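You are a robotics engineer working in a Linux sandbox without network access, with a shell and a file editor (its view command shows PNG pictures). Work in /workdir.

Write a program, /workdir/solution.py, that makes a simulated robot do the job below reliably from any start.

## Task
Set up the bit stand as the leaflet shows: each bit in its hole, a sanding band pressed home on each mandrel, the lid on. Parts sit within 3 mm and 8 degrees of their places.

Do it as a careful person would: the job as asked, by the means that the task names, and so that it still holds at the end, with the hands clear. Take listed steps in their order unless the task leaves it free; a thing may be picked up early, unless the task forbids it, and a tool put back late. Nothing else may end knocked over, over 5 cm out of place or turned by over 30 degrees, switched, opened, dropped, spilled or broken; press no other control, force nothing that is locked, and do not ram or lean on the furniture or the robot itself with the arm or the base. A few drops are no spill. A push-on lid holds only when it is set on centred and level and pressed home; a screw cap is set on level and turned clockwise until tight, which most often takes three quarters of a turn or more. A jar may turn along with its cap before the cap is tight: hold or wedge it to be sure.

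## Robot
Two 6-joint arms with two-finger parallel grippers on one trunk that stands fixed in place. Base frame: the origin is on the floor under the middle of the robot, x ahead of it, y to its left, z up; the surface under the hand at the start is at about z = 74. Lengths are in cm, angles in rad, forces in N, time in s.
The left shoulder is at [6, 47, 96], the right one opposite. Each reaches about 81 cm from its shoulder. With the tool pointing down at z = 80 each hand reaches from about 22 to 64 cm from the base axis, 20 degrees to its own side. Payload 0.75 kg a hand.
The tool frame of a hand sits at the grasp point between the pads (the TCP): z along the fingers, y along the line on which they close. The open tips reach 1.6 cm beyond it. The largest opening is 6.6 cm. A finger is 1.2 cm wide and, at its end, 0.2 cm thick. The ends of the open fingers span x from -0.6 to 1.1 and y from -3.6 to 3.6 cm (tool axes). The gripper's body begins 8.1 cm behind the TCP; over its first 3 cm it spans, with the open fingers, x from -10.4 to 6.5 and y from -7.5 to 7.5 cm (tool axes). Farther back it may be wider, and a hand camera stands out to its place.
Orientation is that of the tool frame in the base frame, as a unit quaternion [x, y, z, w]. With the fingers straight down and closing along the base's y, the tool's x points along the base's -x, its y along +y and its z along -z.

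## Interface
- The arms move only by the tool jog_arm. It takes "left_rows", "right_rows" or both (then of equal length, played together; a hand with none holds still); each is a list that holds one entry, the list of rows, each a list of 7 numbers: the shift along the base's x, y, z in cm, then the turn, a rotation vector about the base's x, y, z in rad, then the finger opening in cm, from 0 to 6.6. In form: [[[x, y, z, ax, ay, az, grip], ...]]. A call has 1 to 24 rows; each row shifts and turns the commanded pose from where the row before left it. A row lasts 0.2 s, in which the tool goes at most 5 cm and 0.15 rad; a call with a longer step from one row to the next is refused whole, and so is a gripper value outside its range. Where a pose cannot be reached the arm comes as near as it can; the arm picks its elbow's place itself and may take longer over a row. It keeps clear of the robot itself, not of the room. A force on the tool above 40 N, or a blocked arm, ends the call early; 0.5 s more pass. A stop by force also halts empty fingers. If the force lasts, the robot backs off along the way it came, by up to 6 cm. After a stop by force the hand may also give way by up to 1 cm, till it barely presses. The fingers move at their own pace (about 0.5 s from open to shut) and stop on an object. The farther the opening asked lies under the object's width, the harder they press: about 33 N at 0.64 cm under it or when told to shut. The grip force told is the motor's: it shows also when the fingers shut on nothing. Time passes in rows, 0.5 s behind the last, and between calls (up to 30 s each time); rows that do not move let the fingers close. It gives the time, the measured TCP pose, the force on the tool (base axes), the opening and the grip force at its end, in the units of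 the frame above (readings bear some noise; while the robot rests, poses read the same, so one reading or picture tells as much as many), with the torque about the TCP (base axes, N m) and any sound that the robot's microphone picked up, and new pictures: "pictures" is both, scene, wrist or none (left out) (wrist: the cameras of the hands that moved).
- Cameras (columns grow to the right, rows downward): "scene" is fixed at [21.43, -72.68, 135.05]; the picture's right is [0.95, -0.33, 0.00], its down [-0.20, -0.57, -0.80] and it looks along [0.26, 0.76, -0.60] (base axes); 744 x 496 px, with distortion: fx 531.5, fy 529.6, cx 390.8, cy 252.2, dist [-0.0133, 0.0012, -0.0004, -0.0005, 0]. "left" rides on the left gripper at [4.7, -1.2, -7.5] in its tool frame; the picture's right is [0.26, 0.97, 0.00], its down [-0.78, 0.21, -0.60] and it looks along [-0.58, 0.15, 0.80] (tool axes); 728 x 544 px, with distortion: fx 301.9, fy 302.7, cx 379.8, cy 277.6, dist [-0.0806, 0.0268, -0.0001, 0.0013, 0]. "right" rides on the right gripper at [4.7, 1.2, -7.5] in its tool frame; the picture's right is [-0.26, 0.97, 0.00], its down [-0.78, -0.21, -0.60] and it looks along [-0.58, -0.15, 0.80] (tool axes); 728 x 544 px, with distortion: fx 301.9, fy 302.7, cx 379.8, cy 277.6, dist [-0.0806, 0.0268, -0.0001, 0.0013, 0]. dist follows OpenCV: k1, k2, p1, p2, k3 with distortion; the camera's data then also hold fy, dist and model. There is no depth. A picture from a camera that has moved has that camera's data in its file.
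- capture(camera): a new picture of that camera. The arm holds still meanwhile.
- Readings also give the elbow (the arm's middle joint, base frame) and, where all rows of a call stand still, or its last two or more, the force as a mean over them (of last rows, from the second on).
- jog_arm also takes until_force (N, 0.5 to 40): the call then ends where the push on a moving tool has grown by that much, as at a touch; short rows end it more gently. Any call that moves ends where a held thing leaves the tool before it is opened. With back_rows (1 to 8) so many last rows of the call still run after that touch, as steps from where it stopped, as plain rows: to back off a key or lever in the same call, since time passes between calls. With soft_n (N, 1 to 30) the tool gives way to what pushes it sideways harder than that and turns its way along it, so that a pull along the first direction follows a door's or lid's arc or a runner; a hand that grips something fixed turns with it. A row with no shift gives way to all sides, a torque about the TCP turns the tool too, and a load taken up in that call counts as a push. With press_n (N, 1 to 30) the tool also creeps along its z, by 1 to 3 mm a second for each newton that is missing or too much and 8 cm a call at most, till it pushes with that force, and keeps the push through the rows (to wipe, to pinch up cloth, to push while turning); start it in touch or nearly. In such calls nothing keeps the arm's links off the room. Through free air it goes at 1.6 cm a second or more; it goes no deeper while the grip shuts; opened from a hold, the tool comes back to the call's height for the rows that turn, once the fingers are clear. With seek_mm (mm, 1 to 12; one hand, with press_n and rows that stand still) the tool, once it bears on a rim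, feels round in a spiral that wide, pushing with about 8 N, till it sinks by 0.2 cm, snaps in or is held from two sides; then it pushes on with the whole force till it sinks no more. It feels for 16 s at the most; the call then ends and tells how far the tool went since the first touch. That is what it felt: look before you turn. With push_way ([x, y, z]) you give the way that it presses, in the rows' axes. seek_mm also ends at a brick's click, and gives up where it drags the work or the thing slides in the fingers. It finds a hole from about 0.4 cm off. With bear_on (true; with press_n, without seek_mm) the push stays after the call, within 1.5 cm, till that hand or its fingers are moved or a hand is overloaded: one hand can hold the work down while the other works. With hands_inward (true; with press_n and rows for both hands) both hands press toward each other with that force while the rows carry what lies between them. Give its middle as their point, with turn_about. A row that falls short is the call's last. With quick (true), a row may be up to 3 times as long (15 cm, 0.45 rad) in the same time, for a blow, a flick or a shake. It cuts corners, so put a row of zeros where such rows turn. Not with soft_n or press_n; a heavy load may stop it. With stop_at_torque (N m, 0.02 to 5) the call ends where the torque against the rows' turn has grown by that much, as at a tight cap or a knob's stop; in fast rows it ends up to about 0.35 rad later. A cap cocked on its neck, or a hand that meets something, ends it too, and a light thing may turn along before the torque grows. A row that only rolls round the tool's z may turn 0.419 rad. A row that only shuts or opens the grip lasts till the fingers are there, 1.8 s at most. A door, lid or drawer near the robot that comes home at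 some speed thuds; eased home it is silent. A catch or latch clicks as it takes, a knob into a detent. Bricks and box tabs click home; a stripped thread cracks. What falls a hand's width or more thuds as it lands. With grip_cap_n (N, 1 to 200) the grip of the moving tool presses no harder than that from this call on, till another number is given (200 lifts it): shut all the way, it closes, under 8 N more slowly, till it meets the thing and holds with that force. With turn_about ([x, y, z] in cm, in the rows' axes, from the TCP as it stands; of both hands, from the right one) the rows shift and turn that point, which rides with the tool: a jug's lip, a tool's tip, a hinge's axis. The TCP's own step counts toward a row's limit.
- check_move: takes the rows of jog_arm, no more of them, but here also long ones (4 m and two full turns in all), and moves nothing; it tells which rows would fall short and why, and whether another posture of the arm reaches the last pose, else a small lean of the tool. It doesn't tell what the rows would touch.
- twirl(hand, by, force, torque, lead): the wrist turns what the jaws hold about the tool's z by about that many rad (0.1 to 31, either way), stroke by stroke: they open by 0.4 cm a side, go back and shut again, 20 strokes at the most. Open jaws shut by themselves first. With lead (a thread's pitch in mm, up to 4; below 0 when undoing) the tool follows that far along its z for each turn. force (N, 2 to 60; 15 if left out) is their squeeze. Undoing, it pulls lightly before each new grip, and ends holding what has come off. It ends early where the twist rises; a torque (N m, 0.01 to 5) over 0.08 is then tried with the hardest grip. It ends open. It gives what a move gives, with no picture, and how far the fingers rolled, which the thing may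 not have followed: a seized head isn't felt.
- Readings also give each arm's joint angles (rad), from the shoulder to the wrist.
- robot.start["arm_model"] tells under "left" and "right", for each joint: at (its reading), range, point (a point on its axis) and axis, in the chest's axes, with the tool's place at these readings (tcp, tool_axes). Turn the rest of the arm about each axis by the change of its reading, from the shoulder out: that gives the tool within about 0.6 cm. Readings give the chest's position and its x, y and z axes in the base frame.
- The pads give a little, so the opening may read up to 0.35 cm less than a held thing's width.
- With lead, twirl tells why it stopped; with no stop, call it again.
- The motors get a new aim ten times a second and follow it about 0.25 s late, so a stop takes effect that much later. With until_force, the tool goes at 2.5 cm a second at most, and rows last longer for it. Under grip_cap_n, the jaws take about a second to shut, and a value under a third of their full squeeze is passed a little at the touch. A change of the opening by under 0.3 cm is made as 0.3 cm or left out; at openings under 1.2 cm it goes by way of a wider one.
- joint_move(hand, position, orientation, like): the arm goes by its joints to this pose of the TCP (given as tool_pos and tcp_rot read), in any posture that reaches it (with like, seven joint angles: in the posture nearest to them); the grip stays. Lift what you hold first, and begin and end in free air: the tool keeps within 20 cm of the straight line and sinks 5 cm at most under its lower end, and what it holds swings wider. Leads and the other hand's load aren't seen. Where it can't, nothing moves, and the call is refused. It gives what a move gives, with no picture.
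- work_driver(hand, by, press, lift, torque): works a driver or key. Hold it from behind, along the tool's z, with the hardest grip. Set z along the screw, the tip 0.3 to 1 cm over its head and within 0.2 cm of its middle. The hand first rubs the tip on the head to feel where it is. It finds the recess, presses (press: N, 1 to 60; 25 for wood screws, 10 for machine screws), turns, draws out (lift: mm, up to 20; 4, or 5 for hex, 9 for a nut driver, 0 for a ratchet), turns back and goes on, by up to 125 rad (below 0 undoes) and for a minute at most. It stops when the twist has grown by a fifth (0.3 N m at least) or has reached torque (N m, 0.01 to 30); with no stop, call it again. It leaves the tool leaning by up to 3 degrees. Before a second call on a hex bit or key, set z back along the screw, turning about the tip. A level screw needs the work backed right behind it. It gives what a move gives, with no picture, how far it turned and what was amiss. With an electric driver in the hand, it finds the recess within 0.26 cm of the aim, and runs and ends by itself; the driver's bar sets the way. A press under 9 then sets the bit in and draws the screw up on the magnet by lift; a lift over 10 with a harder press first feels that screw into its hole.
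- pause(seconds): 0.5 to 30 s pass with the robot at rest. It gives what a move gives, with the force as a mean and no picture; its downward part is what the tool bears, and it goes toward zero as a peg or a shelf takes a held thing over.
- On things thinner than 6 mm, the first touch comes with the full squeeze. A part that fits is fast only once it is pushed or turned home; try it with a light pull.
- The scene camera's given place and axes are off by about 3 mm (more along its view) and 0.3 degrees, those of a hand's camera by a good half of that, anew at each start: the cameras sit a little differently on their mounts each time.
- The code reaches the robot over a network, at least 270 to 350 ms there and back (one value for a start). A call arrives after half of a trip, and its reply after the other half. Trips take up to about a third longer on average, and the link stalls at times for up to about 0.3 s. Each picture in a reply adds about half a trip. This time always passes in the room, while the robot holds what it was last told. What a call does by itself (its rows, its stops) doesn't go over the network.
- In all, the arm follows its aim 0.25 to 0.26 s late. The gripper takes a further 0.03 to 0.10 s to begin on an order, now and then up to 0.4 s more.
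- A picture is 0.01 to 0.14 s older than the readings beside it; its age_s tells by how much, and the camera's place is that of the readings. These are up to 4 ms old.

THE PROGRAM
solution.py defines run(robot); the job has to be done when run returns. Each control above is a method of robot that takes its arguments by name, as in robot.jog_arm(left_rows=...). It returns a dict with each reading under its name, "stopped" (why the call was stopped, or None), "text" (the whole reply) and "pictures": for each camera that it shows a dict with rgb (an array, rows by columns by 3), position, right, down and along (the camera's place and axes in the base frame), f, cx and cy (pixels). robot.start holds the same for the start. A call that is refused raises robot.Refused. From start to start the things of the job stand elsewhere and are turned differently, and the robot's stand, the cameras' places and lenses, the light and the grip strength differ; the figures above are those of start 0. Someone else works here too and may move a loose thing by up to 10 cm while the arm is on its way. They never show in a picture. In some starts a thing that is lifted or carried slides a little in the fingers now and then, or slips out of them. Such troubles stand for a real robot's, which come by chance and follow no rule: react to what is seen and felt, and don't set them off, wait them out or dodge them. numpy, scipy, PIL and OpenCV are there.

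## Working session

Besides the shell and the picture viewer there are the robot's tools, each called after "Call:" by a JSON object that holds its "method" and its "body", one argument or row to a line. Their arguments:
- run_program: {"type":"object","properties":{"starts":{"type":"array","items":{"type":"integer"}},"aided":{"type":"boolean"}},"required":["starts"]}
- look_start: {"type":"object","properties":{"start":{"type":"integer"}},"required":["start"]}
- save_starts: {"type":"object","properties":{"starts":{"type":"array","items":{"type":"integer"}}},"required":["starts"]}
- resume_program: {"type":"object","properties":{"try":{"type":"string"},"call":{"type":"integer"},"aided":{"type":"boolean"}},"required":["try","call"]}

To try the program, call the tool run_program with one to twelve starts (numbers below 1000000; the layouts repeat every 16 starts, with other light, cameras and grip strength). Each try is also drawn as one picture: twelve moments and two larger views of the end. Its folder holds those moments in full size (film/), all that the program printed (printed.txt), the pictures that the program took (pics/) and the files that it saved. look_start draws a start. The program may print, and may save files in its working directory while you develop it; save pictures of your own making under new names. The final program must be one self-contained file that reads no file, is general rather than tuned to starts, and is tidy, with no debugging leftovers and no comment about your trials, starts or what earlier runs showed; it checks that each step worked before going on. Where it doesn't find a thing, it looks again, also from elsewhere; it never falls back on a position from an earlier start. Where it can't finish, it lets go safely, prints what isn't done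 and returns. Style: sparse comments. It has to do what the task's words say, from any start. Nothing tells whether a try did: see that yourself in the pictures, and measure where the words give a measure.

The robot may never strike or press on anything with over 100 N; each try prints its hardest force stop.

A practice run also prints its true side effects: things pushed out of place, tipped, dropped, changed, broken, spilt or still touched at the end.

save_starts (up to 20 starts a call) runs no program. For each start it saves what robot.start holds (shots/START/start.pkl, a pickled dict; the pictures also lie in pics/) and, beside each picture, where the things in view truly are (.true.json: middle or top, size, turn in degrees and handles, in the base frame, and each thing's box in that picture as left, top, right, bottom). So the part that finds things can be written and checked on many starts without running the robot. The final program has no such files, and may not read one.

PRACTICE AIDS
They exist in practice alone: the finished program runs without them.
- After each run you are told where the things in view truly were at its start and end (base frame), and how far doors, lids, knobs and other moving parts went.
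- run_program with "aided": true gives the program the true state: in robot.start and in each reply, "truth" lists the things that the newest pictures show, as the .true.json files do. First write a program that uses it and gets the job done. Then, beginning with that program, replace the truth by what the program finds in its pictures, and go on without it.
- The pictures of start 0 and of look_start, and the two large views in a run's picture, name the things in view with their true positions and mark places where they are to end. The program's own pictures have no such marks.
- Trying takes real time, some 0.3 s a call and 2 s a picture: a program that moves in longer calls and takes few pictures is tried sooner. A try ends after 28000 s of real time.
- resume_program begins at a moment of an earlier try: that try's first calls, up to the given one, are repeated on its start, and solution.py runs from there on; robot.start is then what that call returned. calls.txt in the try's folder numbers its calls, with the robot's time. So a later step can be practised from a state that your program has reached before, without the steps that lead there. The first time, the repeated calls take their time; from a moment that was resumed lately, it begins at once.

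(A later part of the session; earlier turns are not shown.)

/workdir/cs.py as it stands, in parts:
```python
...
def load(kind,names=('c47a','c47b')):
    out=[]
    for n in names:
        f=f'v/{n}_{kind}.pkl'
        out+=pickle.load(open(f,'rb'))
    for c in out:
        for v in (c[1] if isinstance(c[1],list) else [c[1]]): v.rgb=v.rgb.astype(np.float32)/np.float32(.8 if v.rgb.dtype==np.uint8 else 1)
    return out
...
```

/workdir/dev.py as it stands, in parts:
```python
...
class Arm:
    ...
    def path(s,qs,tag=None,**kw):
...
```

Call:
{"method": "run_program", "body": {
  "starts": [60,61,62,63,64,65,66,67,68,69,70,71],
  "aided": false
}}

```text
start 60: the program ran to its end; ended at 3518 s after 2497 calls; force stops 0; side effects: none; picture: runs/056_start60/film.png
truly, at the start (base frame, cm): bit stand base middle [51.1, 0.0, 75.3], turned -96.0 degrees; ceramic flame bit middle [51.6, 30.1, 77.1], turned -87.0 degrees; silicone polisher bit middle [47.8, 26.3, 77.2], turned -87.0 degrees; nylon brush bit middle [51.4, 33.7, 77.1], turned -87.0 degrees; band mandrel middle [47.5, 33.5, 77.0], turned -87.0 degrees; band mandrel middle [47.6, 29.9, 77.0], turned -87.0 degrees; band mandrel middle [51.3, 37.3, 77.0], turned -87.0 degrees; band mandrel middle [51.8, 26.5, 77.0], turned -87.0 degrees; bit stand lid middle [55.5, -25.7, 77.7], turned 165.0 degrees; brown sanding band middle [59.7, -4.6, 74.4], turned -137.0 degrees; yellow sanding band middle [54.1, 14.9, 74.4], turned -15.0 degrees; pink sanding band middle [34.8, -31.0, 74.4], turned 125.0 degrees; blue sanding band middle [30.9, -37.9, 74.4], turned -155.0 degrees; band board middle [51.0, -21.8, 74.6], turned -90.0 degrees; bit board middle [49.6, 31.8, 75.2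], turned -87.0 degrees
truly, at the end (base frame, cm): bit stand base middle [51.1, 0.0, 75.3], turned -96.0 degrees; ceramic flame bit middle [50.0, 5.2, 77.1], turned -116.0 degrees; carbide barrel bit middle [49.6, 1.9, 77.0], turned -78.0 degrees; silicone polisher bit middle [49.3, -1.5, 77.1], turned -66.0 degrees; nylon brush bit middle [49.0, -4.9, 77.1], turned -71.0 degrees; band mandrel middle [53.0, 1.6, 77.0], turned -46.0 degrees; band mandrel middle [53.3, 5.0, 77.0], turned -54.0 degrees; band mandrel middle [52.3, -5.3, 77.0], turned -86.0 degrees; band mandrel middle [52.6, -1.8, 77.0], turned -57.0 degrees; bit stand lid middle [51.1, 0.1, 78.8], turned -96.0 degrees; brown sanding band middle [53.2, 5.0, 78.3], turned 0.0 degrees; yellow sanding band middle [53.0, 1.7, 78.3], turned 121.0 degrees; pink sanding band middle [52.5, -1.8, 78.3], turned 121.0 degrees; blue sanding band middle [52.3, -5.4, 78.3], turned 92.0 degrees; bit board middle [49.7, 31.8, 75.2], turned -88.0 degrees; band board middle [51.0, -21.8, 74.6], turned -90.0 degrees
Trying again: the mandrel came up with the brown band.
The bit stand is set up.

start 61: the program ran to its end; ended at 2774 s after 1971 calls; force stops 0; side effects: none; picture: runs/056_start61/film.png
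truly, at the start (base frame, cm): bit stand base middle [48.9, 5.2, 75.3], turned 37.0 degrees; ceramic flame bit middle [54.2, 25.0, 77.1], turned -86.0 degrees; silicone polisher bit middle [50.4, 21.1, 77.2], turned -86.0 degrees; nylon brush bit middle [53.8, 28.6, 77.1], turned -86.0 degrees; band mandrel middle [49.9, 28.2, 77.0], turned -86.0 degrees; band mandrel middle [50.2, 24.7, 77.0], turned -86.0 degrees; band mandrel middle [53.6, 32.1, 77.0], turned -86.0 degrees; band mandrel middle [54.5, 21.4, 77.0], turned -86.0 degrees; bit stand lid middle [55.2, -33.1, 77.7], turned 103.0 degrees; brown sanding band middle [50.2, -7.3, 74.4], turned 3.0 degrees; yellow sanding band middle [33.1, -17.7, 74.4], turned 8.0 degrees; pink sanding band middle [60.4, -8.6, 74.4], turned 17.0 degrees; blue sanding band middle [36.5, -36.0, 74.4], turned -180.0 degrees; bit board middle [52.0, 26.6, 75.2], turned -86.0 degrees; band board middle [52.6, -27.9, 74.6], turned -94.0 degrees
truly, at the end (base frame, cm): bit stand base middle [48.9, 5.2, 75.3], turned 37.0 degrees; ceramic flame bit middle [45.8, 0.8, 77.1], turned -112.0 degrees; carbide barrel bit middle [48.5, 2.8, 77.0], turned -105.0 degrees; silicone polisher bit middle [51.3, 4.8, 77.2], turned -91.0 degrees; nylon brush bit middle [53.9, 6.9, 77.1], turned -111.0 degrees; band mandrel middle [46.5, 5.6, 77.0], turned -118.0 degrees; band mandrel middle [43.7, 3.5, 77.0], turned -105.0 degrees; band mandrel middle [51.9, 9.7, 77.0], turned -108.0 degrees; band mandrel middle [49.2, 7.6, 77.0], turned -95.0 degrees; bit stand lid middle [48.8, 5.2, 78.8], turned -143.0 degrees; brown sanding band middle [43.7, 3.5, 78.3], turned 120.0 degrees; yellow sanding band middle [46.4, 5.6, 78.3], turned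 108.0 degrees; pink sanding band middle [49.1, 7.7, 78.3], turned 143.0 degrees; blue sanding band middle [51.9, 9.7, 78.3], turned 121.0 degrees; bit board middle [52.0, 26.7, 75.2], turned -86.0 degrees; band board middle [52.6, -27.9, 74.6], turned -94.0 degrees
The bit stand is set up.

start 62: the program ran to its end; ended at 3624 s after 2558 calls; force stops 0; side effects: none; picture: runs/056_start62/film.png
truly, at the start (base frame, cm): bit stand base middle [48.9, 0.5, 75.3], turned 7.0 degrees; ceramic flame bit middle [51.1, 24.7, 77.1], turned -90.0 degrees; carbide barrel bit middle [47.1, 31.9, 77.0], turned -90.0 degrees; silicone polisher bit middle [47.0, 21.1, 77.2], turned -90.0 degrees; nylon brush bit middle [51.0, 28.3, 77.1], turned -90.0 degrees; band mandrel middle [47.1, 28.3, 77.0], turned -90.0 degrees; band mandrel middle [47.1, 24.7, 77.0], turned -90.0 degrees; band mandrel middle [51.1, 31.9, 77.0], turned -90.0 degrees; band mandrel middle [51.1, 21.1, 77.0], turned -90.0 degrees; bit stand lid middle [53.7, -26.8, 77.7], turned -89.0 degrees; brown sanding band middle [48.0, -10.4, 74.4], turned -33.0 degrees; yellow sanding band middle [49.9, -38.6, 74.4], turned -15.0 degrees; pink sanding band middle [39.7, -14.9, 74.4], turned 84.0 degrees; blue sanding band middle [42.1, -11.9, 74.4], turned -117.0 degrees; bit board middle [49.1, 26.5, 75.2], turned -90.0 degrees; band board middle [50.7, -26.8, 74.6], turned -89.0 degrees
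truly, at the end (base frame, cm): bit stand base middle [48.9, 0.5, 75.3], turned 7.0 degrees; ceramic flame bit middle [44.1, -1.8, 77.1], turned -122.0 degrees; carbide barrel bit middle [47.4, -1.4, 77.0], turned -89.0 degrees; silicone polisher bit middle [50.8, -1.0, 77.1], turned -65.0 degrees; nylon brush bit middle [54.2, -0.6, 77.1], turned -80.0 degrees; band mandrel middle [47.0, 2.0, 77.0], turned -113.0 degrees; band mandrel middle [43.6, 1.6, 77.0], turned -111.0 degrees; band mandrel middle [53.7, 2.8, 77.0], turned -70.0 degrees; band mandrel middle [50.4, 2.5, 77.0], turned -94.0 degrees; bit stand lid middle [48.8, 0.4, 78.8], turned 7.0 degrees; brown sanding band middle [43.6, 1.6, 78.3], turned 161.0 degrees; yellow sanding band middle [46.9, 1.9, 78.3], turned 165.0 degrees; pink sanding band middle [50.4, 2.6, 78.3], turned 137.0 degrees; blue sanding band middle [53.7, 2.8, 78.3], turned 153.0 degrees; bit board middle [49.9, 26.2, 75.2], turned -92.0 degrees; band board middle [50.7, -26.8, 74.6], turned -89.0 degrees
Trying again: the pink band does not go onto its mandrel.
Trying again: the blue band does not go onto its mandrel.
Trying again: the base is not where it was.
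The bit stand is set up.

start 63: the program ran to its end; ended at 3347 s after 2231 calls; force stops 0; side effects: none; picture: runs/056_start63/film.png
truly, at the start (base frame, cm): bit stand base middle [51.1, 8.8, 75.3], turned -124.0 degrees; ceramic flame bit middle [53.0, 30.0, 77.1], turned -92.0 degrees; carbide barrel bit middle [49.2, 37.3, 77.0], turned -92.0 degrees; silicone polisher bit middle [48.8, 26.5, 77.2], turned -92.0 degrees; nylon brush bit middle [53.1, 33.6, 77.1], turned -92.0 degrees; band mandrel middle [49.1, 33.7, 77.0], turned -92.0 degrees; band mandrel middle [49.0, 30.1, 77.0], turned -92.0 degrees; band mandrel middle [53.2, 37.2, 77.0], turned -92.0 degrees; band mandrel middle [52.9, 26.4, 77.0], turned -92.0 degrees; bit stand lid middle [48.0, -20.3, 77.7], turned 15.0 degrees; brown sanding band middle [47.9, -3.3, 74.4], turned -78.0 degrees; yellow sanding band middle [32.5, -31.6, 74.4], turned -58.0 degrees; pink sanding band middle [46.0, -7.0, 74.4], turned 72.0 degrees; blue sanding band middle [51.7, -40.1, 74.4], turned -135.0 degrees; bit board middle [51.1, 31.8, 75.2], turned -92.0 degrees; band board middle [49.1, -22.3, 74.6], turned -90.0 degrees
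truly, at the end (base frame, cm): bit stand base middle [51.0, 8.8, 75.3], turned -124.0 degrees; ceramic flame bit middle [52.5, 14.0, 77.1], turned -107.0 degrees; carbide barrel bit middle [50.6, 11.1, 77.0], turned -115.0 degrees; silicone polisher bit middle [48.7, 8.4, 77.2], turned -114.0 degrees; nylon brush bit middle [46.8, 5.6, 77.1], turned -123.0 degrees; band mandrel middle [53.3, 9.3, 77.0], turned -117.0 degrees; band mandrel middle [55.3, 12.1, 77.0], turned -109.0 degrees; band mandrel middle [49.6, 3.6, 77.0], turned -119.0 degrees; band mandrel middle [51.5, 6.5, 77.0], turned -116.0 degrees; bit stand lid middle [51.0, 8.8, 78.8], turned 56.0 degrees; brown sanding band middle [55.2, 12.2, 78.3], turned 100.0 degrees; yellow sanding band middle [53.3, 9.3, 78.3], turned 85.0 degrees; pink sanding band middle [51.4, 6.5, 78.3], turned 139.0 degrees; blue sanding band middle [49.5, 3.5, 78.3], turned 105.0 degrees; bit board middle [51.6, 31.6, 75.2], turned -91.0 degrees; band board middle [49.1, -22.3, 74.6], turned -90.0 degrees
The bit stand is set up.

start 64: the program ran to its end; ended at 2927 s after 2048 calls; force stops 2, the hardest at 40 N; side effects: none; picture: runs/056_start64/film.png
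truly, at the start (base frame, cm): bit stand base middle [51.6, 4.8, 75.3], turned 120.0 degrees; ceramic flame bit middle [51.1, 24.9, 77.1], turned -92.0 degrees; carbide barrel bit middle [47.3, 32.3, 77.0], turned -92.0 degrees; silicone polisher bit middle [46.9, 21.5, 77.2], turned -92.0 degrees; nylon brush bit middle [51.1, 28.6, 77.1], turned -92.0 degrees; band mandrel middle [47.2, 28.7, 77.0], turned -92.0 degrees; band mandrel middle [47.1, 25.1, 77.0], turned -92.0 degrees; band mandrel middle [51.3, 32.1, 77.0], turned -92.0 degrees; band mandrel middle [50.9, 21.3, 77.0], turned -92.0 degrees; bit stand lid middle [49.9, -31.0, 77.7], turned -84.0 degrees; brown sanding band middle [47.4, -9.2, 74.4], turned -19.0 degrees; yellow sanding band middle [56.0, -18.4, 74.4], turned 22.0 degrees; pink sanding band middle [39.5, -38.0, 75.2], turned 148.0 degrees; blue sanding band middle [63.1, -10.9, 74.4], turned -5.0 degrees; band board middle [46.9, -31.3, 74.6], turned -84.0 degrees; bit board middle [49.1, 26.8, 75.2], turned -92.0 degrees
truly, at the end (base frame, cm): bit stand base middle [51.5, 4.7, 75.3], turned 121.0 degrees; ceramic flame bit middle [55.6, 1.2, 77.1], turned -76.0 degrees; carbide barrel bit middle [53.8, 4.2, 77.0], turned -64.0 degrees; silicone polisher bit middle [52.1, 7.1, 77.1], turned -62.0 degrees; nylon brush bit middle [50.4, 10.0, 77.1], turned -111.0 degrees; band mandrel middle [50.9, 2.4, 77.0], turned -86.0 degrees; band mandrel middle [52.7, -0.6, 77.0], turned -143.0 degrees; band mandrel middle [47.4, 8.2, 77.0], turned -112.0 degrees; band mandrel middle [49.2, 5.3, 77.0], turned -92.0 degrees; bit stand lid middle [51.4, 4.7, 78.8], turned -59.0 degrees; brown sanding band middle [52.6, -0.6, 78.3], turned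 65.0 degrees; yellow sanding band middle [50.8, 2.4, 78.3], turned 179.0 degrees; pink sanding band middle [49.2, 5.3, 78.3], turned 93.0 degrees; blue sanding band middle [47.4, 8.1, 78.3], turned 116.0 degrees; band board middle [46.9, -31.3, 74.6], turned -84.0 degrees; bit board middle [49.5, 26.6, 75.2], turned -91.0 degrees
Trying again: the fingers got no good hold of the brown band.
Trying again: the fingers got no good hold of the yellow band.
The bit stand is set up.

start 65: the program ran to its end; ended at 3559 s after 2408 calls; force stops 0; side effects: none; picture: runs/056_start65/film.png
truly, at the start (base frame, cm): bit stand base middle [45.7, 3.4, 75.3], turned 119.0 degrees; ceramic flame bit middle [52.6, 30.5, 77.1], turned -84.0 degrees; silicone polisher bit middle [48.9, 26.5, 77.2], turned -84.0 degrees; nylon brush bit middle [52.1, 34.1, 77.1], turned -84.0 degrees; band mandrel middle [48.2, 33.6, 77.0], turned -84.0 degrees; band mandrel middle [48.6, 30.1, 77.0], turned -84.0 degrees; band mandrel middle [51.8, 37.6, 77.0], turned -84.0 degrees; band mandrel middle [53.0, 26.9, 77.0], turned -84.0 degrees; bit stand lid middle [53.6, -24.8, 77.7], turned 75.0 degrees; brown sanding band middle [57.4, -7.3, 74.4], turned 48.0 degrees; yellow sanding band middle [45.9, -9.4, 74.4], turned 26.0 degrees; pink sanding band middle [33.9, -7.6, 74.4], turned -2.0 degrees; blue sanding band middle [30.9, -34.2, 74.4], turned -70.0 degrees; bit board middle [50.4, 32.1, 75.2], turned -84.0 degrees; band board middle [51.0, -21.8, 74.6], turned -90.0 degrees
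truly, at the end (base frame, cm): bit stand base middle [45.7, 3.4, 75.3], turned 119.0 degrees; carbide barrel bit middle [48.1, 2.7, 77.0], turned -73.0 degrees; silicone polisher bit middle [46.4, 5.7, 77.1], turned -99.0 degrees; nylon brush bit middle [44.8, 8.7, 77.1], turned -114.0 degrees; band mandrel middle [45.1, 1.1, 77.0], turned -127.0 degrees; band mandrel middle [46.7, -1.9, 77.0], turned -69.0 degrees; band mandrel middle [41.7, 7.1, 77.0], turned -105.0 degrees; band mandrel middle [43.4, 4.1, 77.0], turned -110.0 degrees; bit stand lid middle [45.7, 3.4, 78.8], turned 119.0 degrees; brown sanding band middle [46.6, -1.9, 78.3], turned 120.0 degrees; yellow sanding band middle [45.0, 1.0, 78.3], turned 122.0 degrees; pink sanding band middle [43.3, 4.0, 78.3], turned 114.0 degrees; blue sanding band middle [41.7, 7.1, 78.3], turned 24.0 degrees; bit board middle [50.6, 31.9, 75.2], turned -83.0 degrees; band board middle [51.0, -21.8, 74.6], turned -90.0 degrees
Trying again: the base is not where it was.
Trying again: the base is not where it was.
Trying again: the base is not where it was.
Trying again: the mandrel has turned in the fingers.
Trying again: the base is not where it was.
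The bit stand is set up.

start 66: the program ran to its end; ended at 3914 s after 2631 calls; force stops 0; side effects: none; picture: runs/056_start66/film.png
truly, at the start (base frame, cm): bit stand base middle [53.4, 8.6, 75.3], turned -123.0 degrees; ceramic flame bit middle [56.7, 31.0, 77.1], turned -91.0 degrees; carbide barrel bit middle [52.8, 38.2, 77.0], turned -91.0 degrees; silicone polisher bit middle [52.6, 27.5, 77.2], turned -91.0 degrees; nylon brush bit middle [56.7, 34.6, 77.1], turned -91.0 degrees; band mandrel middle [52.8, 34.6, 77.0], turned -91.0 degrees; band mandrel middle [52.7, 31.0, 77.0], turned -91.0 degrees; band mandrel middle [56.8, 38.2, 77.0], turned -91.0 degrees; band mandrel middle [56.6, 27.4, 77.0], turned -91.0 degrees; bit stand lid middle [60.1, -15.4, 77.7], turned 64.0 degrees; brown sanding band middle [39.1, -13.8, 74.4], turned -52.0 degrees; yellow sanding band middle [48.3, -38.5, 74.4], turned -68.0 degrees; pink sanding band middle [48.7, -18.6, 75.2], turned 170.0 degrees; blue sanding band middle [36.2, -7.1, 74.4], turned 115.0 degrees; band board middle [56.0, -21.8, 74.6], turned -90.0 degrees; bit board middle [54.7, 32.8, 75.2], turned -91.0 degrees
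truly, at the end (base frame, cm): bit stand base middle [53.4, 8.6, 75.3], turned -123.0 degrees; ceramic flame bit middle [54.8, 13.8, 77.1], turned -105.0 degrees; carbide barrel bit middle [52.9, 11.0, 77.0], turned -117.0 degrees; silicone polisher bit middle [51.1, 8.1, 77.2], turned -112.0 degrees; nylon brush bit middle [49.2, 5.3, 77.1], turned -121.0 degrees; band mandrel middle [55.8, 9.2, 77.0], turned -66.0 degrees; band mandrel middle [57.6, 12.0, 77.0], turned -86.0 degrees; band mandrel middle [52.0, 3.4, 77.0], turned -119.0 degrees; band mandrel middle [53.9, 6.3, 77.0], turned -112.0 degrees; bit stand lid middle [53.5, 8.7, 78.8], turned 57.0 degrees; brown sanding band middle [57.5, 12.0, 78.3], turned -166.0 degrees; yellow sanding band middle [55.7, 9.2, 78.3], turned 48.0 degrees; pink sanding band middle [53.8, 6.3, 78.3], turned 29.0 degrees; blue sanding band middle [52.0, 3.4, 78.3], turned 83.0 degrees; bit board middle [55.0, 32.8, 75.2], turned -93.0 degrees; band board middle [56.0, -21.8, 74.6], turned -90.0 degrees
The bit stand is set up.

start 67: the program ran to its end; ended at 3740 s after 2689 calls; force stops 0; side effects: none; picture: runs/056_start67/film.png
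truly, at the start (base frame, cm): bit stand base middle [50.9, 5.3, 75.3], turned -91.0 degrees; ceramic flame bit middle [52.2, 24.4, 77.1], turned -106.0 degrees; carbide barrel bit middle [50.4, 32.4, 77.0], turned -106.0 degrees; silicone polisher bit middle [47.4, 22.0, 77.2], turned -106.0 degrees; nylon brush bit middle [53.2, 27.9, 77.1], turned -106.0 degrees; band mandrel middle [49.4, 28.9, 77.0], turned -106.0 degrees; band mandrel middle [48.4, 25.4, 77.0], turned -106.0 degrees; band mandrel middle [54.2, 31.3, 77.0], turned -106.0 degrees; band mandrel middle [51.3, 20.9, 77.0], turned -106.0 degrees; bit stand lid middle [53.9, -20.9, 77.7], turned 61.0 degrees; brown sanding band middle [55.2, -40.5, 74.4], turned 70.0 degrees; yellow sanding band middle [41.3, 0.1, 74.4], turned -133.0 degrees; pink sanding band middle [44.5, -7.6, 74.4], turned -68.0 degrees; blue sanding band middle [50.3, -36.0, 74.4], turned 80.0 degrees; bit board middle [50.8, 26.6, 75.2], turned -106.0 degrees; band board middle [50.1, -25.3, 74.6], turned -95.0 degrees
truly, at the end (base frame, cm): bit stand base middle [50.8, 5.3, 75.3], turned -91.0 degrees; ceramic flame bit middle [49.2, 10.4, 77.1], turned -119.0 degrees; carbide barrel bit middle [49.2, 7.0, 77.0], turned -95.0 degrees; silicone polisher bit middle [49.1, 3.6, 77.2], turned -122.0 degrees; nylon brush bit middle [49.1, 0.2, 77.1], turned -118.0 degrees; band mandrel middle [52.5, 7.0, 77.0], turned -124.0 degrees; band mandrel middle [52.6, 10.4, 77.0], turned -119.0 degrees; band mandrel middle [52.4, 3.5, 77.0], turned -110.0 degrees; bit stand lid middle [50.8, 5.3, 78.8], turned 89.0 degrees; brown sanding band middle [52.6, 10.4, 78.3], turned 115.0 degrees; yellow sanding band middle [52.5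, 7.0, 78.3], turned 77.0 degrees; pink sanding band middle [52.4, 3.5, 78.3], turned 139.0 degrees; bit board middle [50.8, 26.6, 75.2], turned -105.0 degrees; band board middle [50.1, -25.3, 74.6], turned -95.0 degrees
The bit stand is set up.

start 68: the program ran to its end; ended at 3130 s after 2083 calls; force stops 0; side effects: none; picture: runs/056_start68/film.png
truly, at the start (base frame, cm): bit stand base middle [51.6, 6.6, 75.3], turned -157.0 degrees; ceramic flame bit middle [53.8, 29.4, 77.1], turned -104.0 degrees; carbide barrel bit middle [51.6, 37.3, 77.0], turned -104.0 degrees; silicone polisher bit middle [49.0, 26.9, 77.2], turned -104.0 degrees; nylon brush bit middle [54.6, 32.9, 77.1], turned -104.0 degrees; band mandrel middle [50.8, 33.8, 77.0], turned -104.0 degrees; band mandrel middle [49.9, 30.3, 77.0], turned -104.0 degrees; band mandrel middle [55.5, 36.3, 77.0], turned -104.0 degrees; band mandrel middle [52.9, 25.9, 77.0], turned -104.0 degrees; bit stand lid middle [52.2, -27.1, 77.7], turned -91.0 degrees; brown sanding band middle [51.0, -6.4, 74.4], turned 117.0 degrees; yellow sanding band middle [47.1, -12.9, 74.4], turned -86.0 degrees; pink sanding band middle [32.2, -5.5, 74.4], turned -166.0 degrees; blue sanding band middle [36.6, -5.9, 74.4], turned -120.0 degrees; bit board middle [52.3, 31.6, 75.2], turned -104.0 degrees; band board middle [49.2, -27.1, 74.6], turned -91.0 degrees
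truly, at the end (base frame, cm): bit stand base middle [51.6, 6.6, 75.3], turned -157.0 degrees; ceramic flame bit middle [55.6, 10.2, 77.1], turned -117.0 degrees; carbide barrel bit middle [52.5, 8.7, 77.0], turned -108.0 degrees; silicone polisher bit middle [49.3, 7.4, 77.1], turned -120.0 degrees; nylon brush bit middle [46.2, 6.1, 77.1], turned -131.0 degrees; band mandrel middle [53.7, 5.7, 77.0], turned -165.0 degrees; band mandrel middle [56.9, 7.0, 77.0], turned -93.0 degrees; band mandrel middle [47.5, 2.9, 77.0], turned -129.0 degrees; band mandrel middle [50.6, 4.4, 77.0], turned -129.0 degrees; bit stand lid middle [51.6, 6.6, 78.8], turned 23.0 degrees; brown sanding band middle [56.8, 7.0, 78.3], turned -6.0 degrees; yellow sanding band middle [53.7, 5.7, 78.3], turned 127.0 degrees; pink sanding band middle [50.6, 4.4, 78.3], turned 7.0 degrees; blue sanding band middle [47.5, 2.9, 78.3], turned -165.0 degrees; band board middle [49.2, -27.1, 74.6], turned -91.0 degrees; bit board middle [52.2, 31.6, 75.2], turned -104.0 degrees
The bit stand is set up.

start 69: the program ran to its end; ended at 3497 s after 2418 calls; force stops 1, the hardest at 40 N; side effects: none; picture: runs/056_start69/film.png
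truly, at the start (base frame, cm): bit stand base middle [48.2, 2.4, 75.3], turned -34.0 degrees; ceramic flame bit middle [52.9, 24.9, 77.1], turned -81.0 degrees; carbide barrel bit middle [47.7, 31.3, 77.0], turned -81.0 degrees; silicone polisher bit middle [49.4, 20.7, 77.2], turned -81.0 degrees; nylon brush bit middle [52.2, 28.4, 77.1], turned -81.0 degrees; band mandrel middle [48.3, 27.7, 77.0], turned -81.0 degrees; band mandrel middle [48.9, 24.2, 77.0], turned -81.0 degrees; band mandrel middle [51.7, 32.0, 77.0], turned -81.0 degrees; band mandrel middle [53.5, 21.3, 77.0], turned -81.0 degrees; bit stand lid middle [52.7, -31.9, 77.7], turned -97.0 degrees; brown sanding band middle [35.3, -10.2, 74.4], turned 22.0 degrees; yellow sanding band middle [52.7, -19.7, 75.2], turned 103.0 degrees; pink sanding band middle [42.8, -21.1, 75.2], turned -142.0 degrees; blue sanding band middle [48.8, -11.1, 74.4], turned 46.0 degrees; band board middle [48.8, -27.6, 74.6], turned -85.0 degrees; bit board middle [50.6, 26.3, 75.2], turned -81.0 degrees
truly, at the end (base frame, cm): bit stand base middle [48.1, 2.4, 75.3], turned -34.0 degrees; ceramic flame bit middle [43.0, 3.9, 77.1], turned -101.0 degrees; carbide barrel bit middle [45.8, 1.9, 77.0], turned -107.0 degrees; silicone polisher bit middle [48.6, 0.0, 77.1], turned -61.0 degrees; nylon brush bit middle [51.4, -1.9, 77.1], turned -70.0 degrees; band mandrel middle [47.6, 4.7, 77.0], turned -87.0 degrees; band mandrel middle [44.9, 6.6, 77.0], turned -96.0 degrees; band mandrel middle [50.5, 2.8, 77.0], turned -93.0 degrees; bit stand lid middle [48.2, 2.3, 78.8], turned -34.0 degrees; brown sanding band middle [44.8, 6.6, 78.3], turned 97.0 degrees; yellow sanding band middle [47.6, 4.7, 78.3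], turned -43.0 degrees; pink sanding band middle [50.5, 2.8, 78.3], turned 165.0 degrees; blue sanding band middle [53.4, 0.9, 78.3], turned -66.0 degrees; band board middle [48.8, -27.6, 74.6], turned -85.0 degrees; bit board middle [51.1, 26.0, 75.2], turned -80.0 degrees
Trying again: the fingers got no good hold of the blue band.
Trying again: the fingers got no good hold of the blue band.
The bit stand is set up.

start 70: the program ran to its end; ended at 3401 s after 2311 calls; force stops 0; side effects: none; picture: runs/056_start70/film.png
truly, at the start (base frame, cm): bit stand base middle [48.1, 2.4, 75.3], turned 8.0 degrees; ceramic flame bit middle [51.7, 25.7, 77.1], turned -81.0 degrees; carbide barrel bit middle [46.6, 32.2, 77.0], turned -81.0 degrees; silicone polisher bit middle [48.2, 21.5, 77.2], turned -81.0 degrees; nylon brush bit middle [51.0, 29.3, 77.1], turned -81.0 degrees; band mandrel middle [47.1, 28.6, 77.0], turned -81.0 degrees; band mandrel middle [47.7, 25.0, 77.0], turned -81.0 degrees; band mandrel middle [50.5, 32.8, 77.0], turned -81.0 degrees; band mandrel middle [52.2, 22.1, 77.0], turned -81.0 degrees; bit stand lid middle [53.3, -26.4, 77.7], turned -88.0 degrees; brown sanding band middle [43.1, -39.6, 74.4], turned 111.0 degrees; yellow sanding band middle [46.9, -17.7, 75.2], turned -7.0 degrees; pink sanding band middle [43.2, -16.0, 74.6], turned -2.0 degrees; blue sanding band middle [51.4, -11.8, 74.4], turned 26.0 degrees; band board middle [50.3, -26.5, 74.6], turned -88.0 degrees; bit board middle [49.4, 27.1, 75.2], turned -81.0 degrees
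truly, at the end (base frame, cm): bit stand base middle [48.1, 2.4, 75.3], turned 8.0 degrees; ceramic flame bit middle [43.2, 0.0, 77.1], turned -108.0 degrees; carbide barrel bit middle [46.6, 0.5, 77.0], turned -104.0 degrees; silicone polisher bit middle [50.0, 1.0, 77.1], turned -65.0 degrees; nylon brush bit middle [53.4, 1.4, 77.1], turned -64.0 degrees; band mandrel middle [46.1, 3.9, 77.0], turned -92.0 degrees; band mandrel middle [42.8, 3.4, 77.0], turned -93.0 degrees; band mandrel middle [52.8, 4.8, 77.0], turned -66.0 degrees; band mandrel middle [49.5, 4.3, 77.0], turned -87.0 degrees; bit stand lid middle [48.1, 2.5, 78.8], turned 8.0 degrees; brown sanding band middle [42.7, 3.3, 78.3], turned 62.0 degrees; yellow sanding band middle [46.0, 3.9, 78.3], turned -73.0 degrees; pink sanding band middle [49.5, 4.2, 78.3], turned -33.0 degrees; blue sanding band middle [52.8, 4.8, 78.3], turned 139.0 degrees; bit board middle [50.1, 26.9, 75.2], turned -78.0 degrees; band board middle [50.3, -26.5, 74.6], turned -88.0 degrees
Trying again: the brown band has turned in the fingers.
The bit stand is set up.

start 71: the program ran to its end; ended at 2676 s after 1785 calls; force stops 0; side effects: none; picture: runs/056_start71/film.png
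truly, at the start (base frame, cm): bit stand base middle [46.6, 13.7, 75.3], turned 139.0 degrees; ceramic flame bit middle [51.3, 33.9, 77.1], turned -97.0 degrees; carbide barrel bit middle [48.2, 41.5, 77.0], turned -97.0 degrees; silicone polisher bit middle [46.9, 30.8, 77.2], turned -97.0 degrees; nylon brush bit middle [51.7, 37.5, 77.1], turned -97.0 degrees; band mandrel middle [47.7, 37.9, 77.0], turned -97.0 degrees; band mandrel middle [47.3, 34.4, 77.0], turned -97.0 degrees; band mandrel middle [52.1, 41.1, 77.0], turned -97.0 degrees; band mandrel middle [50.9, 30.3, 77.0], turned -97.0 degrees; bit stand lid middle [53.4, -22.2, 77.7], turned -62.0 degrees; brown sanding band middle [58.0, 7.1, 74.4], turned -76.0 degrees; yellow sanding band middle [50.2, -1.1, 74.4], turned -91.0 degrees; pink sanding band middle [50.4, 1.8, 74.4], turned 8.0 degrees; blue sanding band middle [54.5, 0.7, 74.4], turned -159.0 degrees; bit board middle [49.5, 35.9, 75.2], turned -97.0 degrees; band board middle [48.7, -17.1, 74.6], turned -92.0 degrees
truly, at the end (base frame, cm): bit stand base middle [46.6, 13.7, 75.3], turned 139.0 degrees; carbide barrel bit middle [48.9, 13.9, 77.0], turned -129.0 degrees; silicone polisher bit middle [46.4, 16.0, 77.2], turned -120.0 degrees; nylon brush bit middle [43.8, 18.3, 77.1], turned -126.0 degrees; band mandrel middle [46.7, 11.3, 77.0], turned -124.0 degrees; band mandrel middle [49.3, 9.1, 77.0], turned -122.0 degrees; band mandrel middle [41.6, 15.8, 77.0], turned -130.0 degrees; band mandrel middle [44.2, 13.6, 77.0], turned -121.0 degrees; bit stand lid middle [46.5, 13.7, 78.8], turned -41.0 degrees; brown sanding band middle [49.3, 9.2, 78.3], turned 129.0 degrees; yellow sanding band middle [46.7, 11.3, 78.3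], turned 170.0 degrees; pink sanding band middle [44.2, 13.6, 78.3], turned 172.0 degrees; blue sanding band middle [41.5, 15.8, 78.3], turned 1.0 degrees; bit board middle [49.6, 35.9, 75.2], turned -98.0 degrees; band board middle [48.7, -17.1, 74.6], turned -92.0 degrees
The bit stand is set up.
```

```bash
cd /workdir && cp solution.py cores/sol056.py && ls runs/056_start65 runs/056_start65/film && ls runs/056_start65/pics | tail -5 && du -sh runs && df -h . | tail -1
```

```text
runs/056_start65:
calls.txt
film
film.png
pics
printed.txt
solution.py

runs/056_start65/film:
00_0s.png
01_91s.png
02_166s.png
03_332s.png
04_629s.png
05_954s.png
06_1174s.png
07_1602s.png
08_2194s.png
09_2844s.png
10_3154s.png
11_3559s.png
986_right.png
999_left.json
999_left.png
999_right.json
999_right.png
28G	runs
/dev/vda        252G   34G   48G  41% /
```

View /workdir/runs/056_start67/film.png

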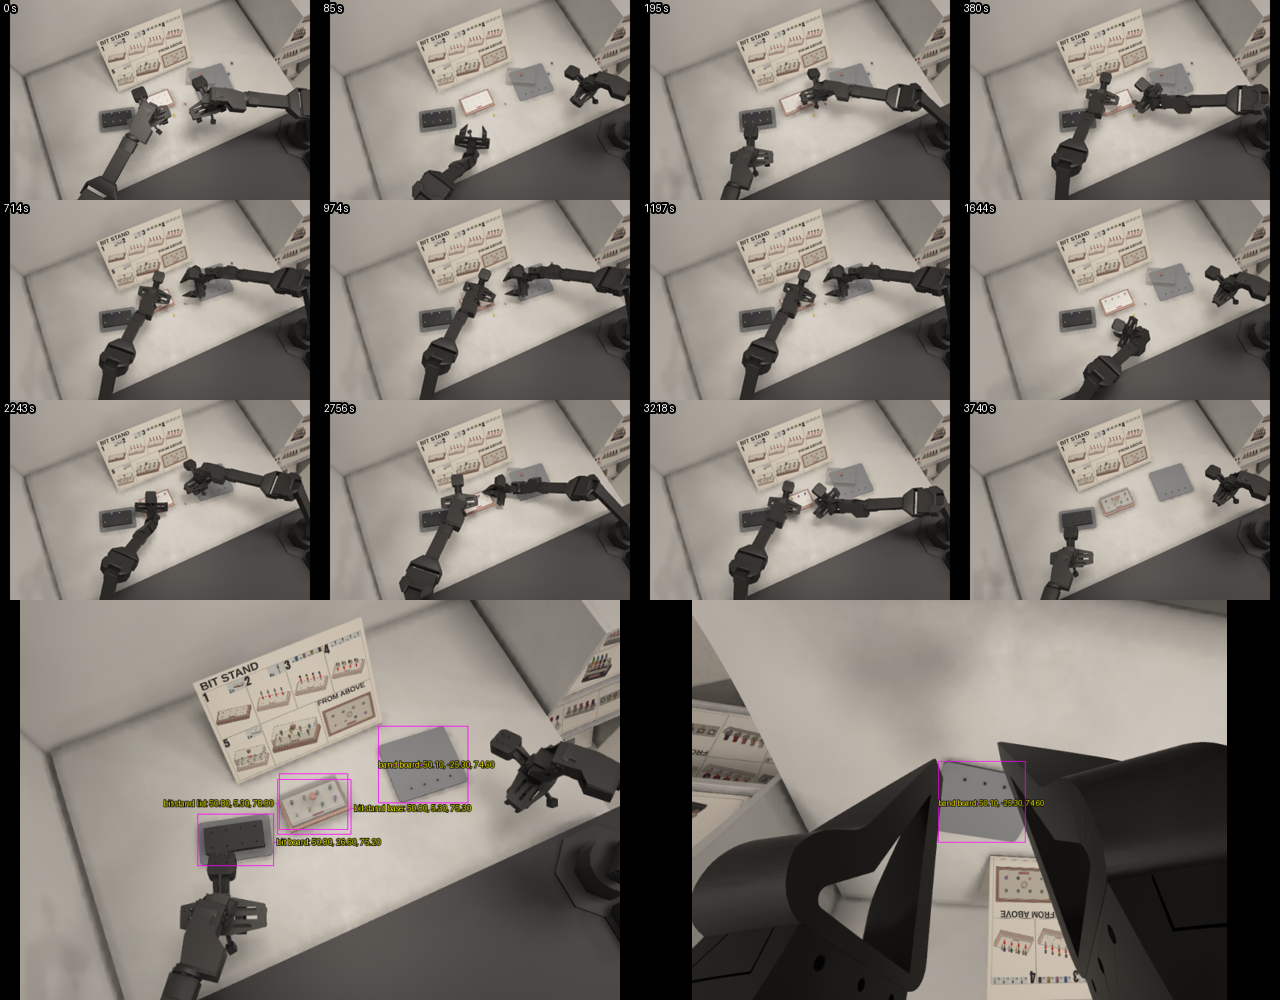

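```bash
cd /workdir && cat > u22.py <<'EOF'
import sys, glob, json, re, os
import numpy as np, cv2
tag=sys.argv[1]
tiles=[]
for d in sorted(glob.glob(f'runs/{tag}_start*'), key=lambda s:int(s.split('start')[1])):
    ps=sorted(glob.glob(d+'/pics/*.png'), key=lambda p:int(os.path.basename(p).split('_')[0]))
    p=ps[-1]
    im=cv2.imread(p)
    im=im[0:330,110:620]
    cv2.putText(im,d.split('_')[-1]+' '+os.path.basename(p),(5,20),0,0.6,(0,0,255),2)
    tiles.append(im)
while len(tiles)%3: tiles.append(np.zeros_like(tiles[0]))
cv2.imwrite('v/a.png',np.vstack([np.hstack(tiles[k:k+3]) for k in range(0,len(tiles),3)]))
EOF
python u22.py 056
```

```text
(no output)
```

View /workdir/v/a.png

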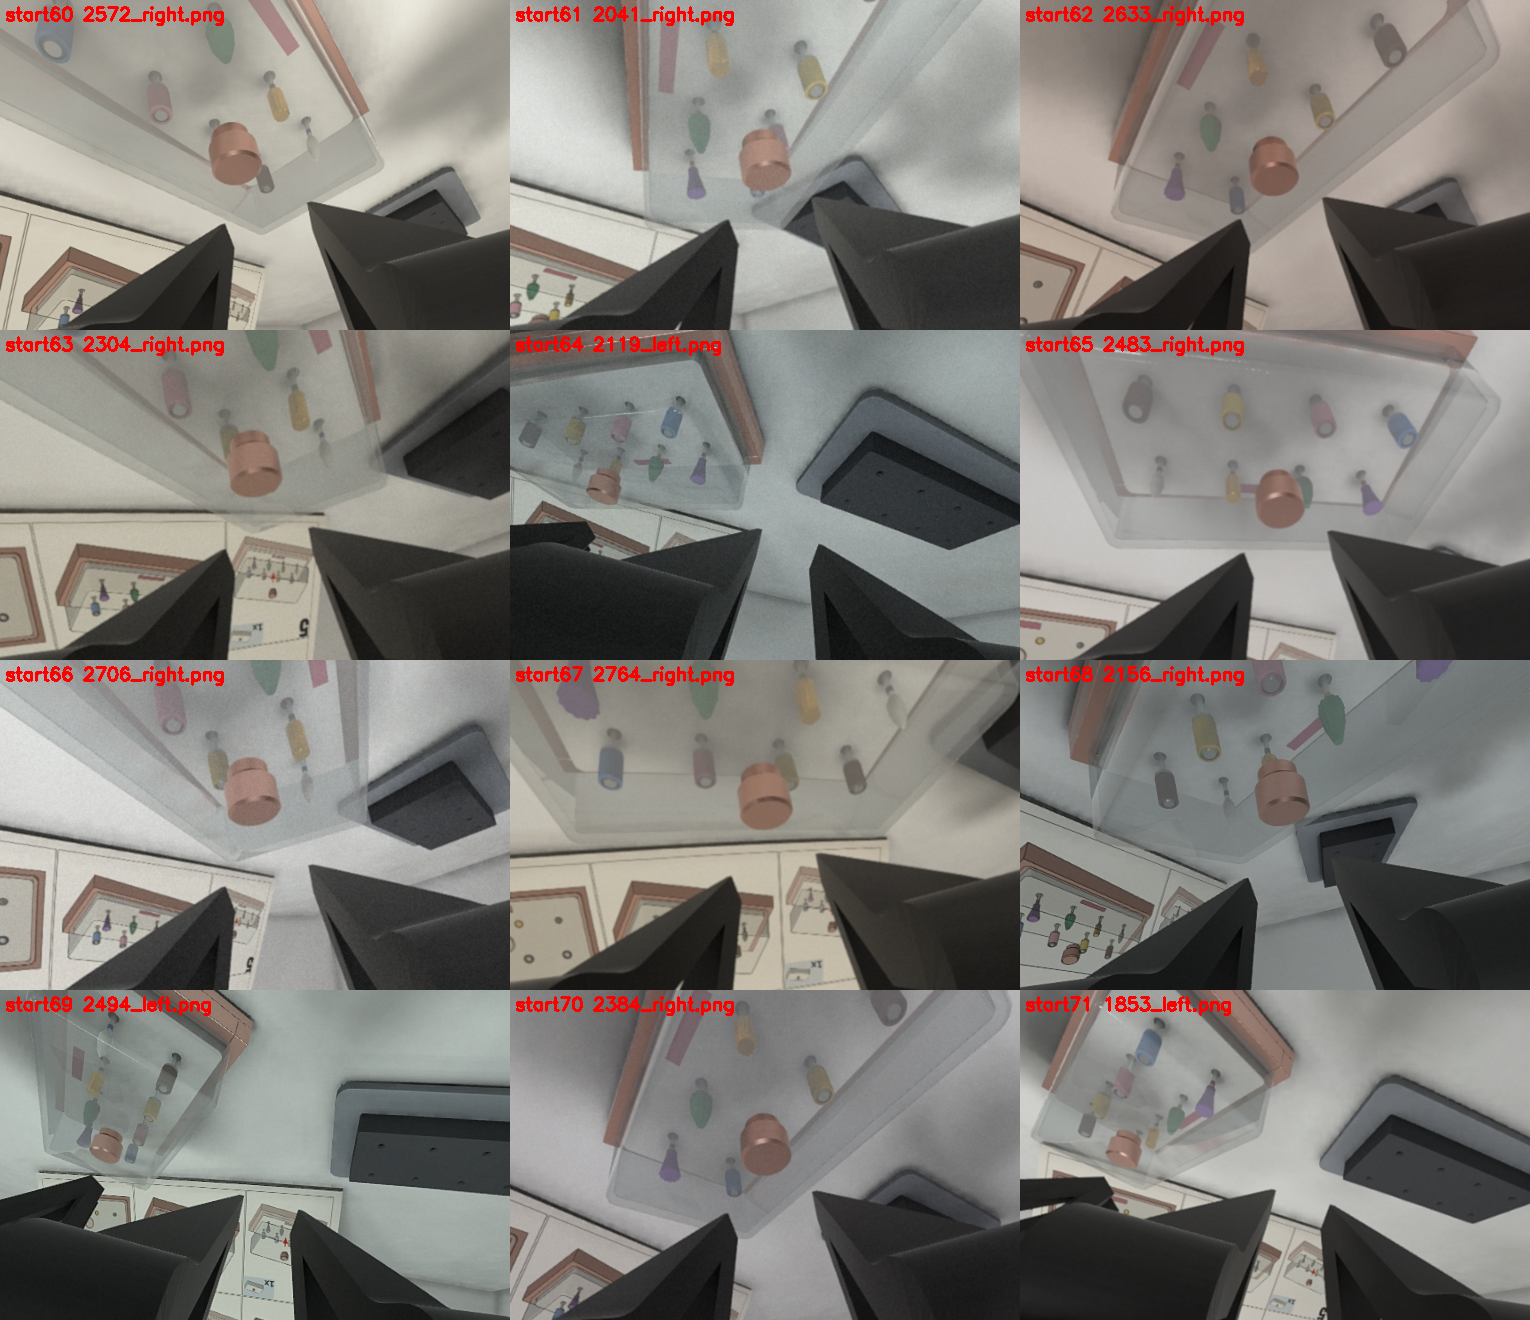

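```bash
cd /workdir && ls shots | tr '\n' ' '; ls shots/0 shots/0/pics 2>/dev/null; head -3 runs/056_start67/calls.txt; grep -c -i "snap\|click" runs/056_start*/calls.txt; ls runs/056_start71/pics/*.png | sed 's/.*\///' | sort -n | tail -22 | tr '\n' ' '
```

```text
0 1 10 100 101 11 12 123456 13 14 15 16 17 18 2 3 35 4 5 5000 5001 6 7 77777 8 9 shots/0:
pics
start.pkl

shots/0/pics:
000_left.json
000_left.png
000_left.true.json
000_right.json
000_right.png
000_right.true.json
000_scene.json
000_scene.png
000_scene.true.json
1 4.4 s jog_arm
2 9.0 s jog_arm
3 10.1 s jog_arm
runs/056_start60/calls.txt:0
runs/056_start61/calls.txt:0
runs/056_start62/calls.txt:0
runs/056_start63/calls.txt:0
runs/056_start64/calls.txt:0
runs/056_start65/calls.txt:0
runs/056_start66/calls.txt:0
runs/056_start67/calls.txt:0
runs/056_start68/calls.txt:0
runs/056_start69/calls.txt:0
runs/056_start70/calls.txt:0
runs/056_start71/calls.txt:0
1718_right.png 1719_left.png 1719_right.png 1720_left.png 1720_right.png 1721_left.png 1721_right.png 1722_left.png 1722_right.png 1723_left.png 1723_right.png 1724_left.png 1724_right.png 1726_right.png 1729_right.png 1743_right.png 1763_left.png 1763_right.png 1806_left.png 1806_right.png 1853_left.png 1853_right.png # Notes (dev only)
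```

```bash
cd /workdir && cat > u23.py <<'EOF'
import sys, glob, json, os
import numpy as np, cv2
tiles=[]
for s in range(16):
    im=cv2.imread(f'shots/{s}/pics/000_scene.png')
    j=json.load(open(f'shots/{s}/pics/000_scene.json'))
    o=np.array(j['position']);R=np.array([j['right'],j['down'],j['along']]).T
    # leaflet plane leaning at back
    ys=np.linspace(34,-24,480); hs=np.linspace(30,-1,256)
    Y,H=np.meshgrid(ys,hs)
    X=np.stack([69+0.34*H,Y,74+0.94*H],-1)
    C=(X-o)@R
    uv=(C[...,:2]/C[...,2:]*j['f']+[j['cx'],j['cy']]).astype(np.float32)
    t=cv2.remap(im,uv[...,0],uv[...,1],cv2.INTER_CUBIC)
    cv2.putText(t,str(s),(5,20),0,0.6,(0,0,255),2)
    tiles.append(t)
cv2.imwrite('v/a.png',np.vstack([np.hstack(tiles[k:k+4]) for k in range(0,16,4)]))
im=np.hstack([cv2.imread(f'runs/056_start71/pics/{n}.png') for n in ('1763_right','1853_right')])
cv2.imwrite('v/b.png',im)
EOF
python u23.py
```

```text
(no output)
```

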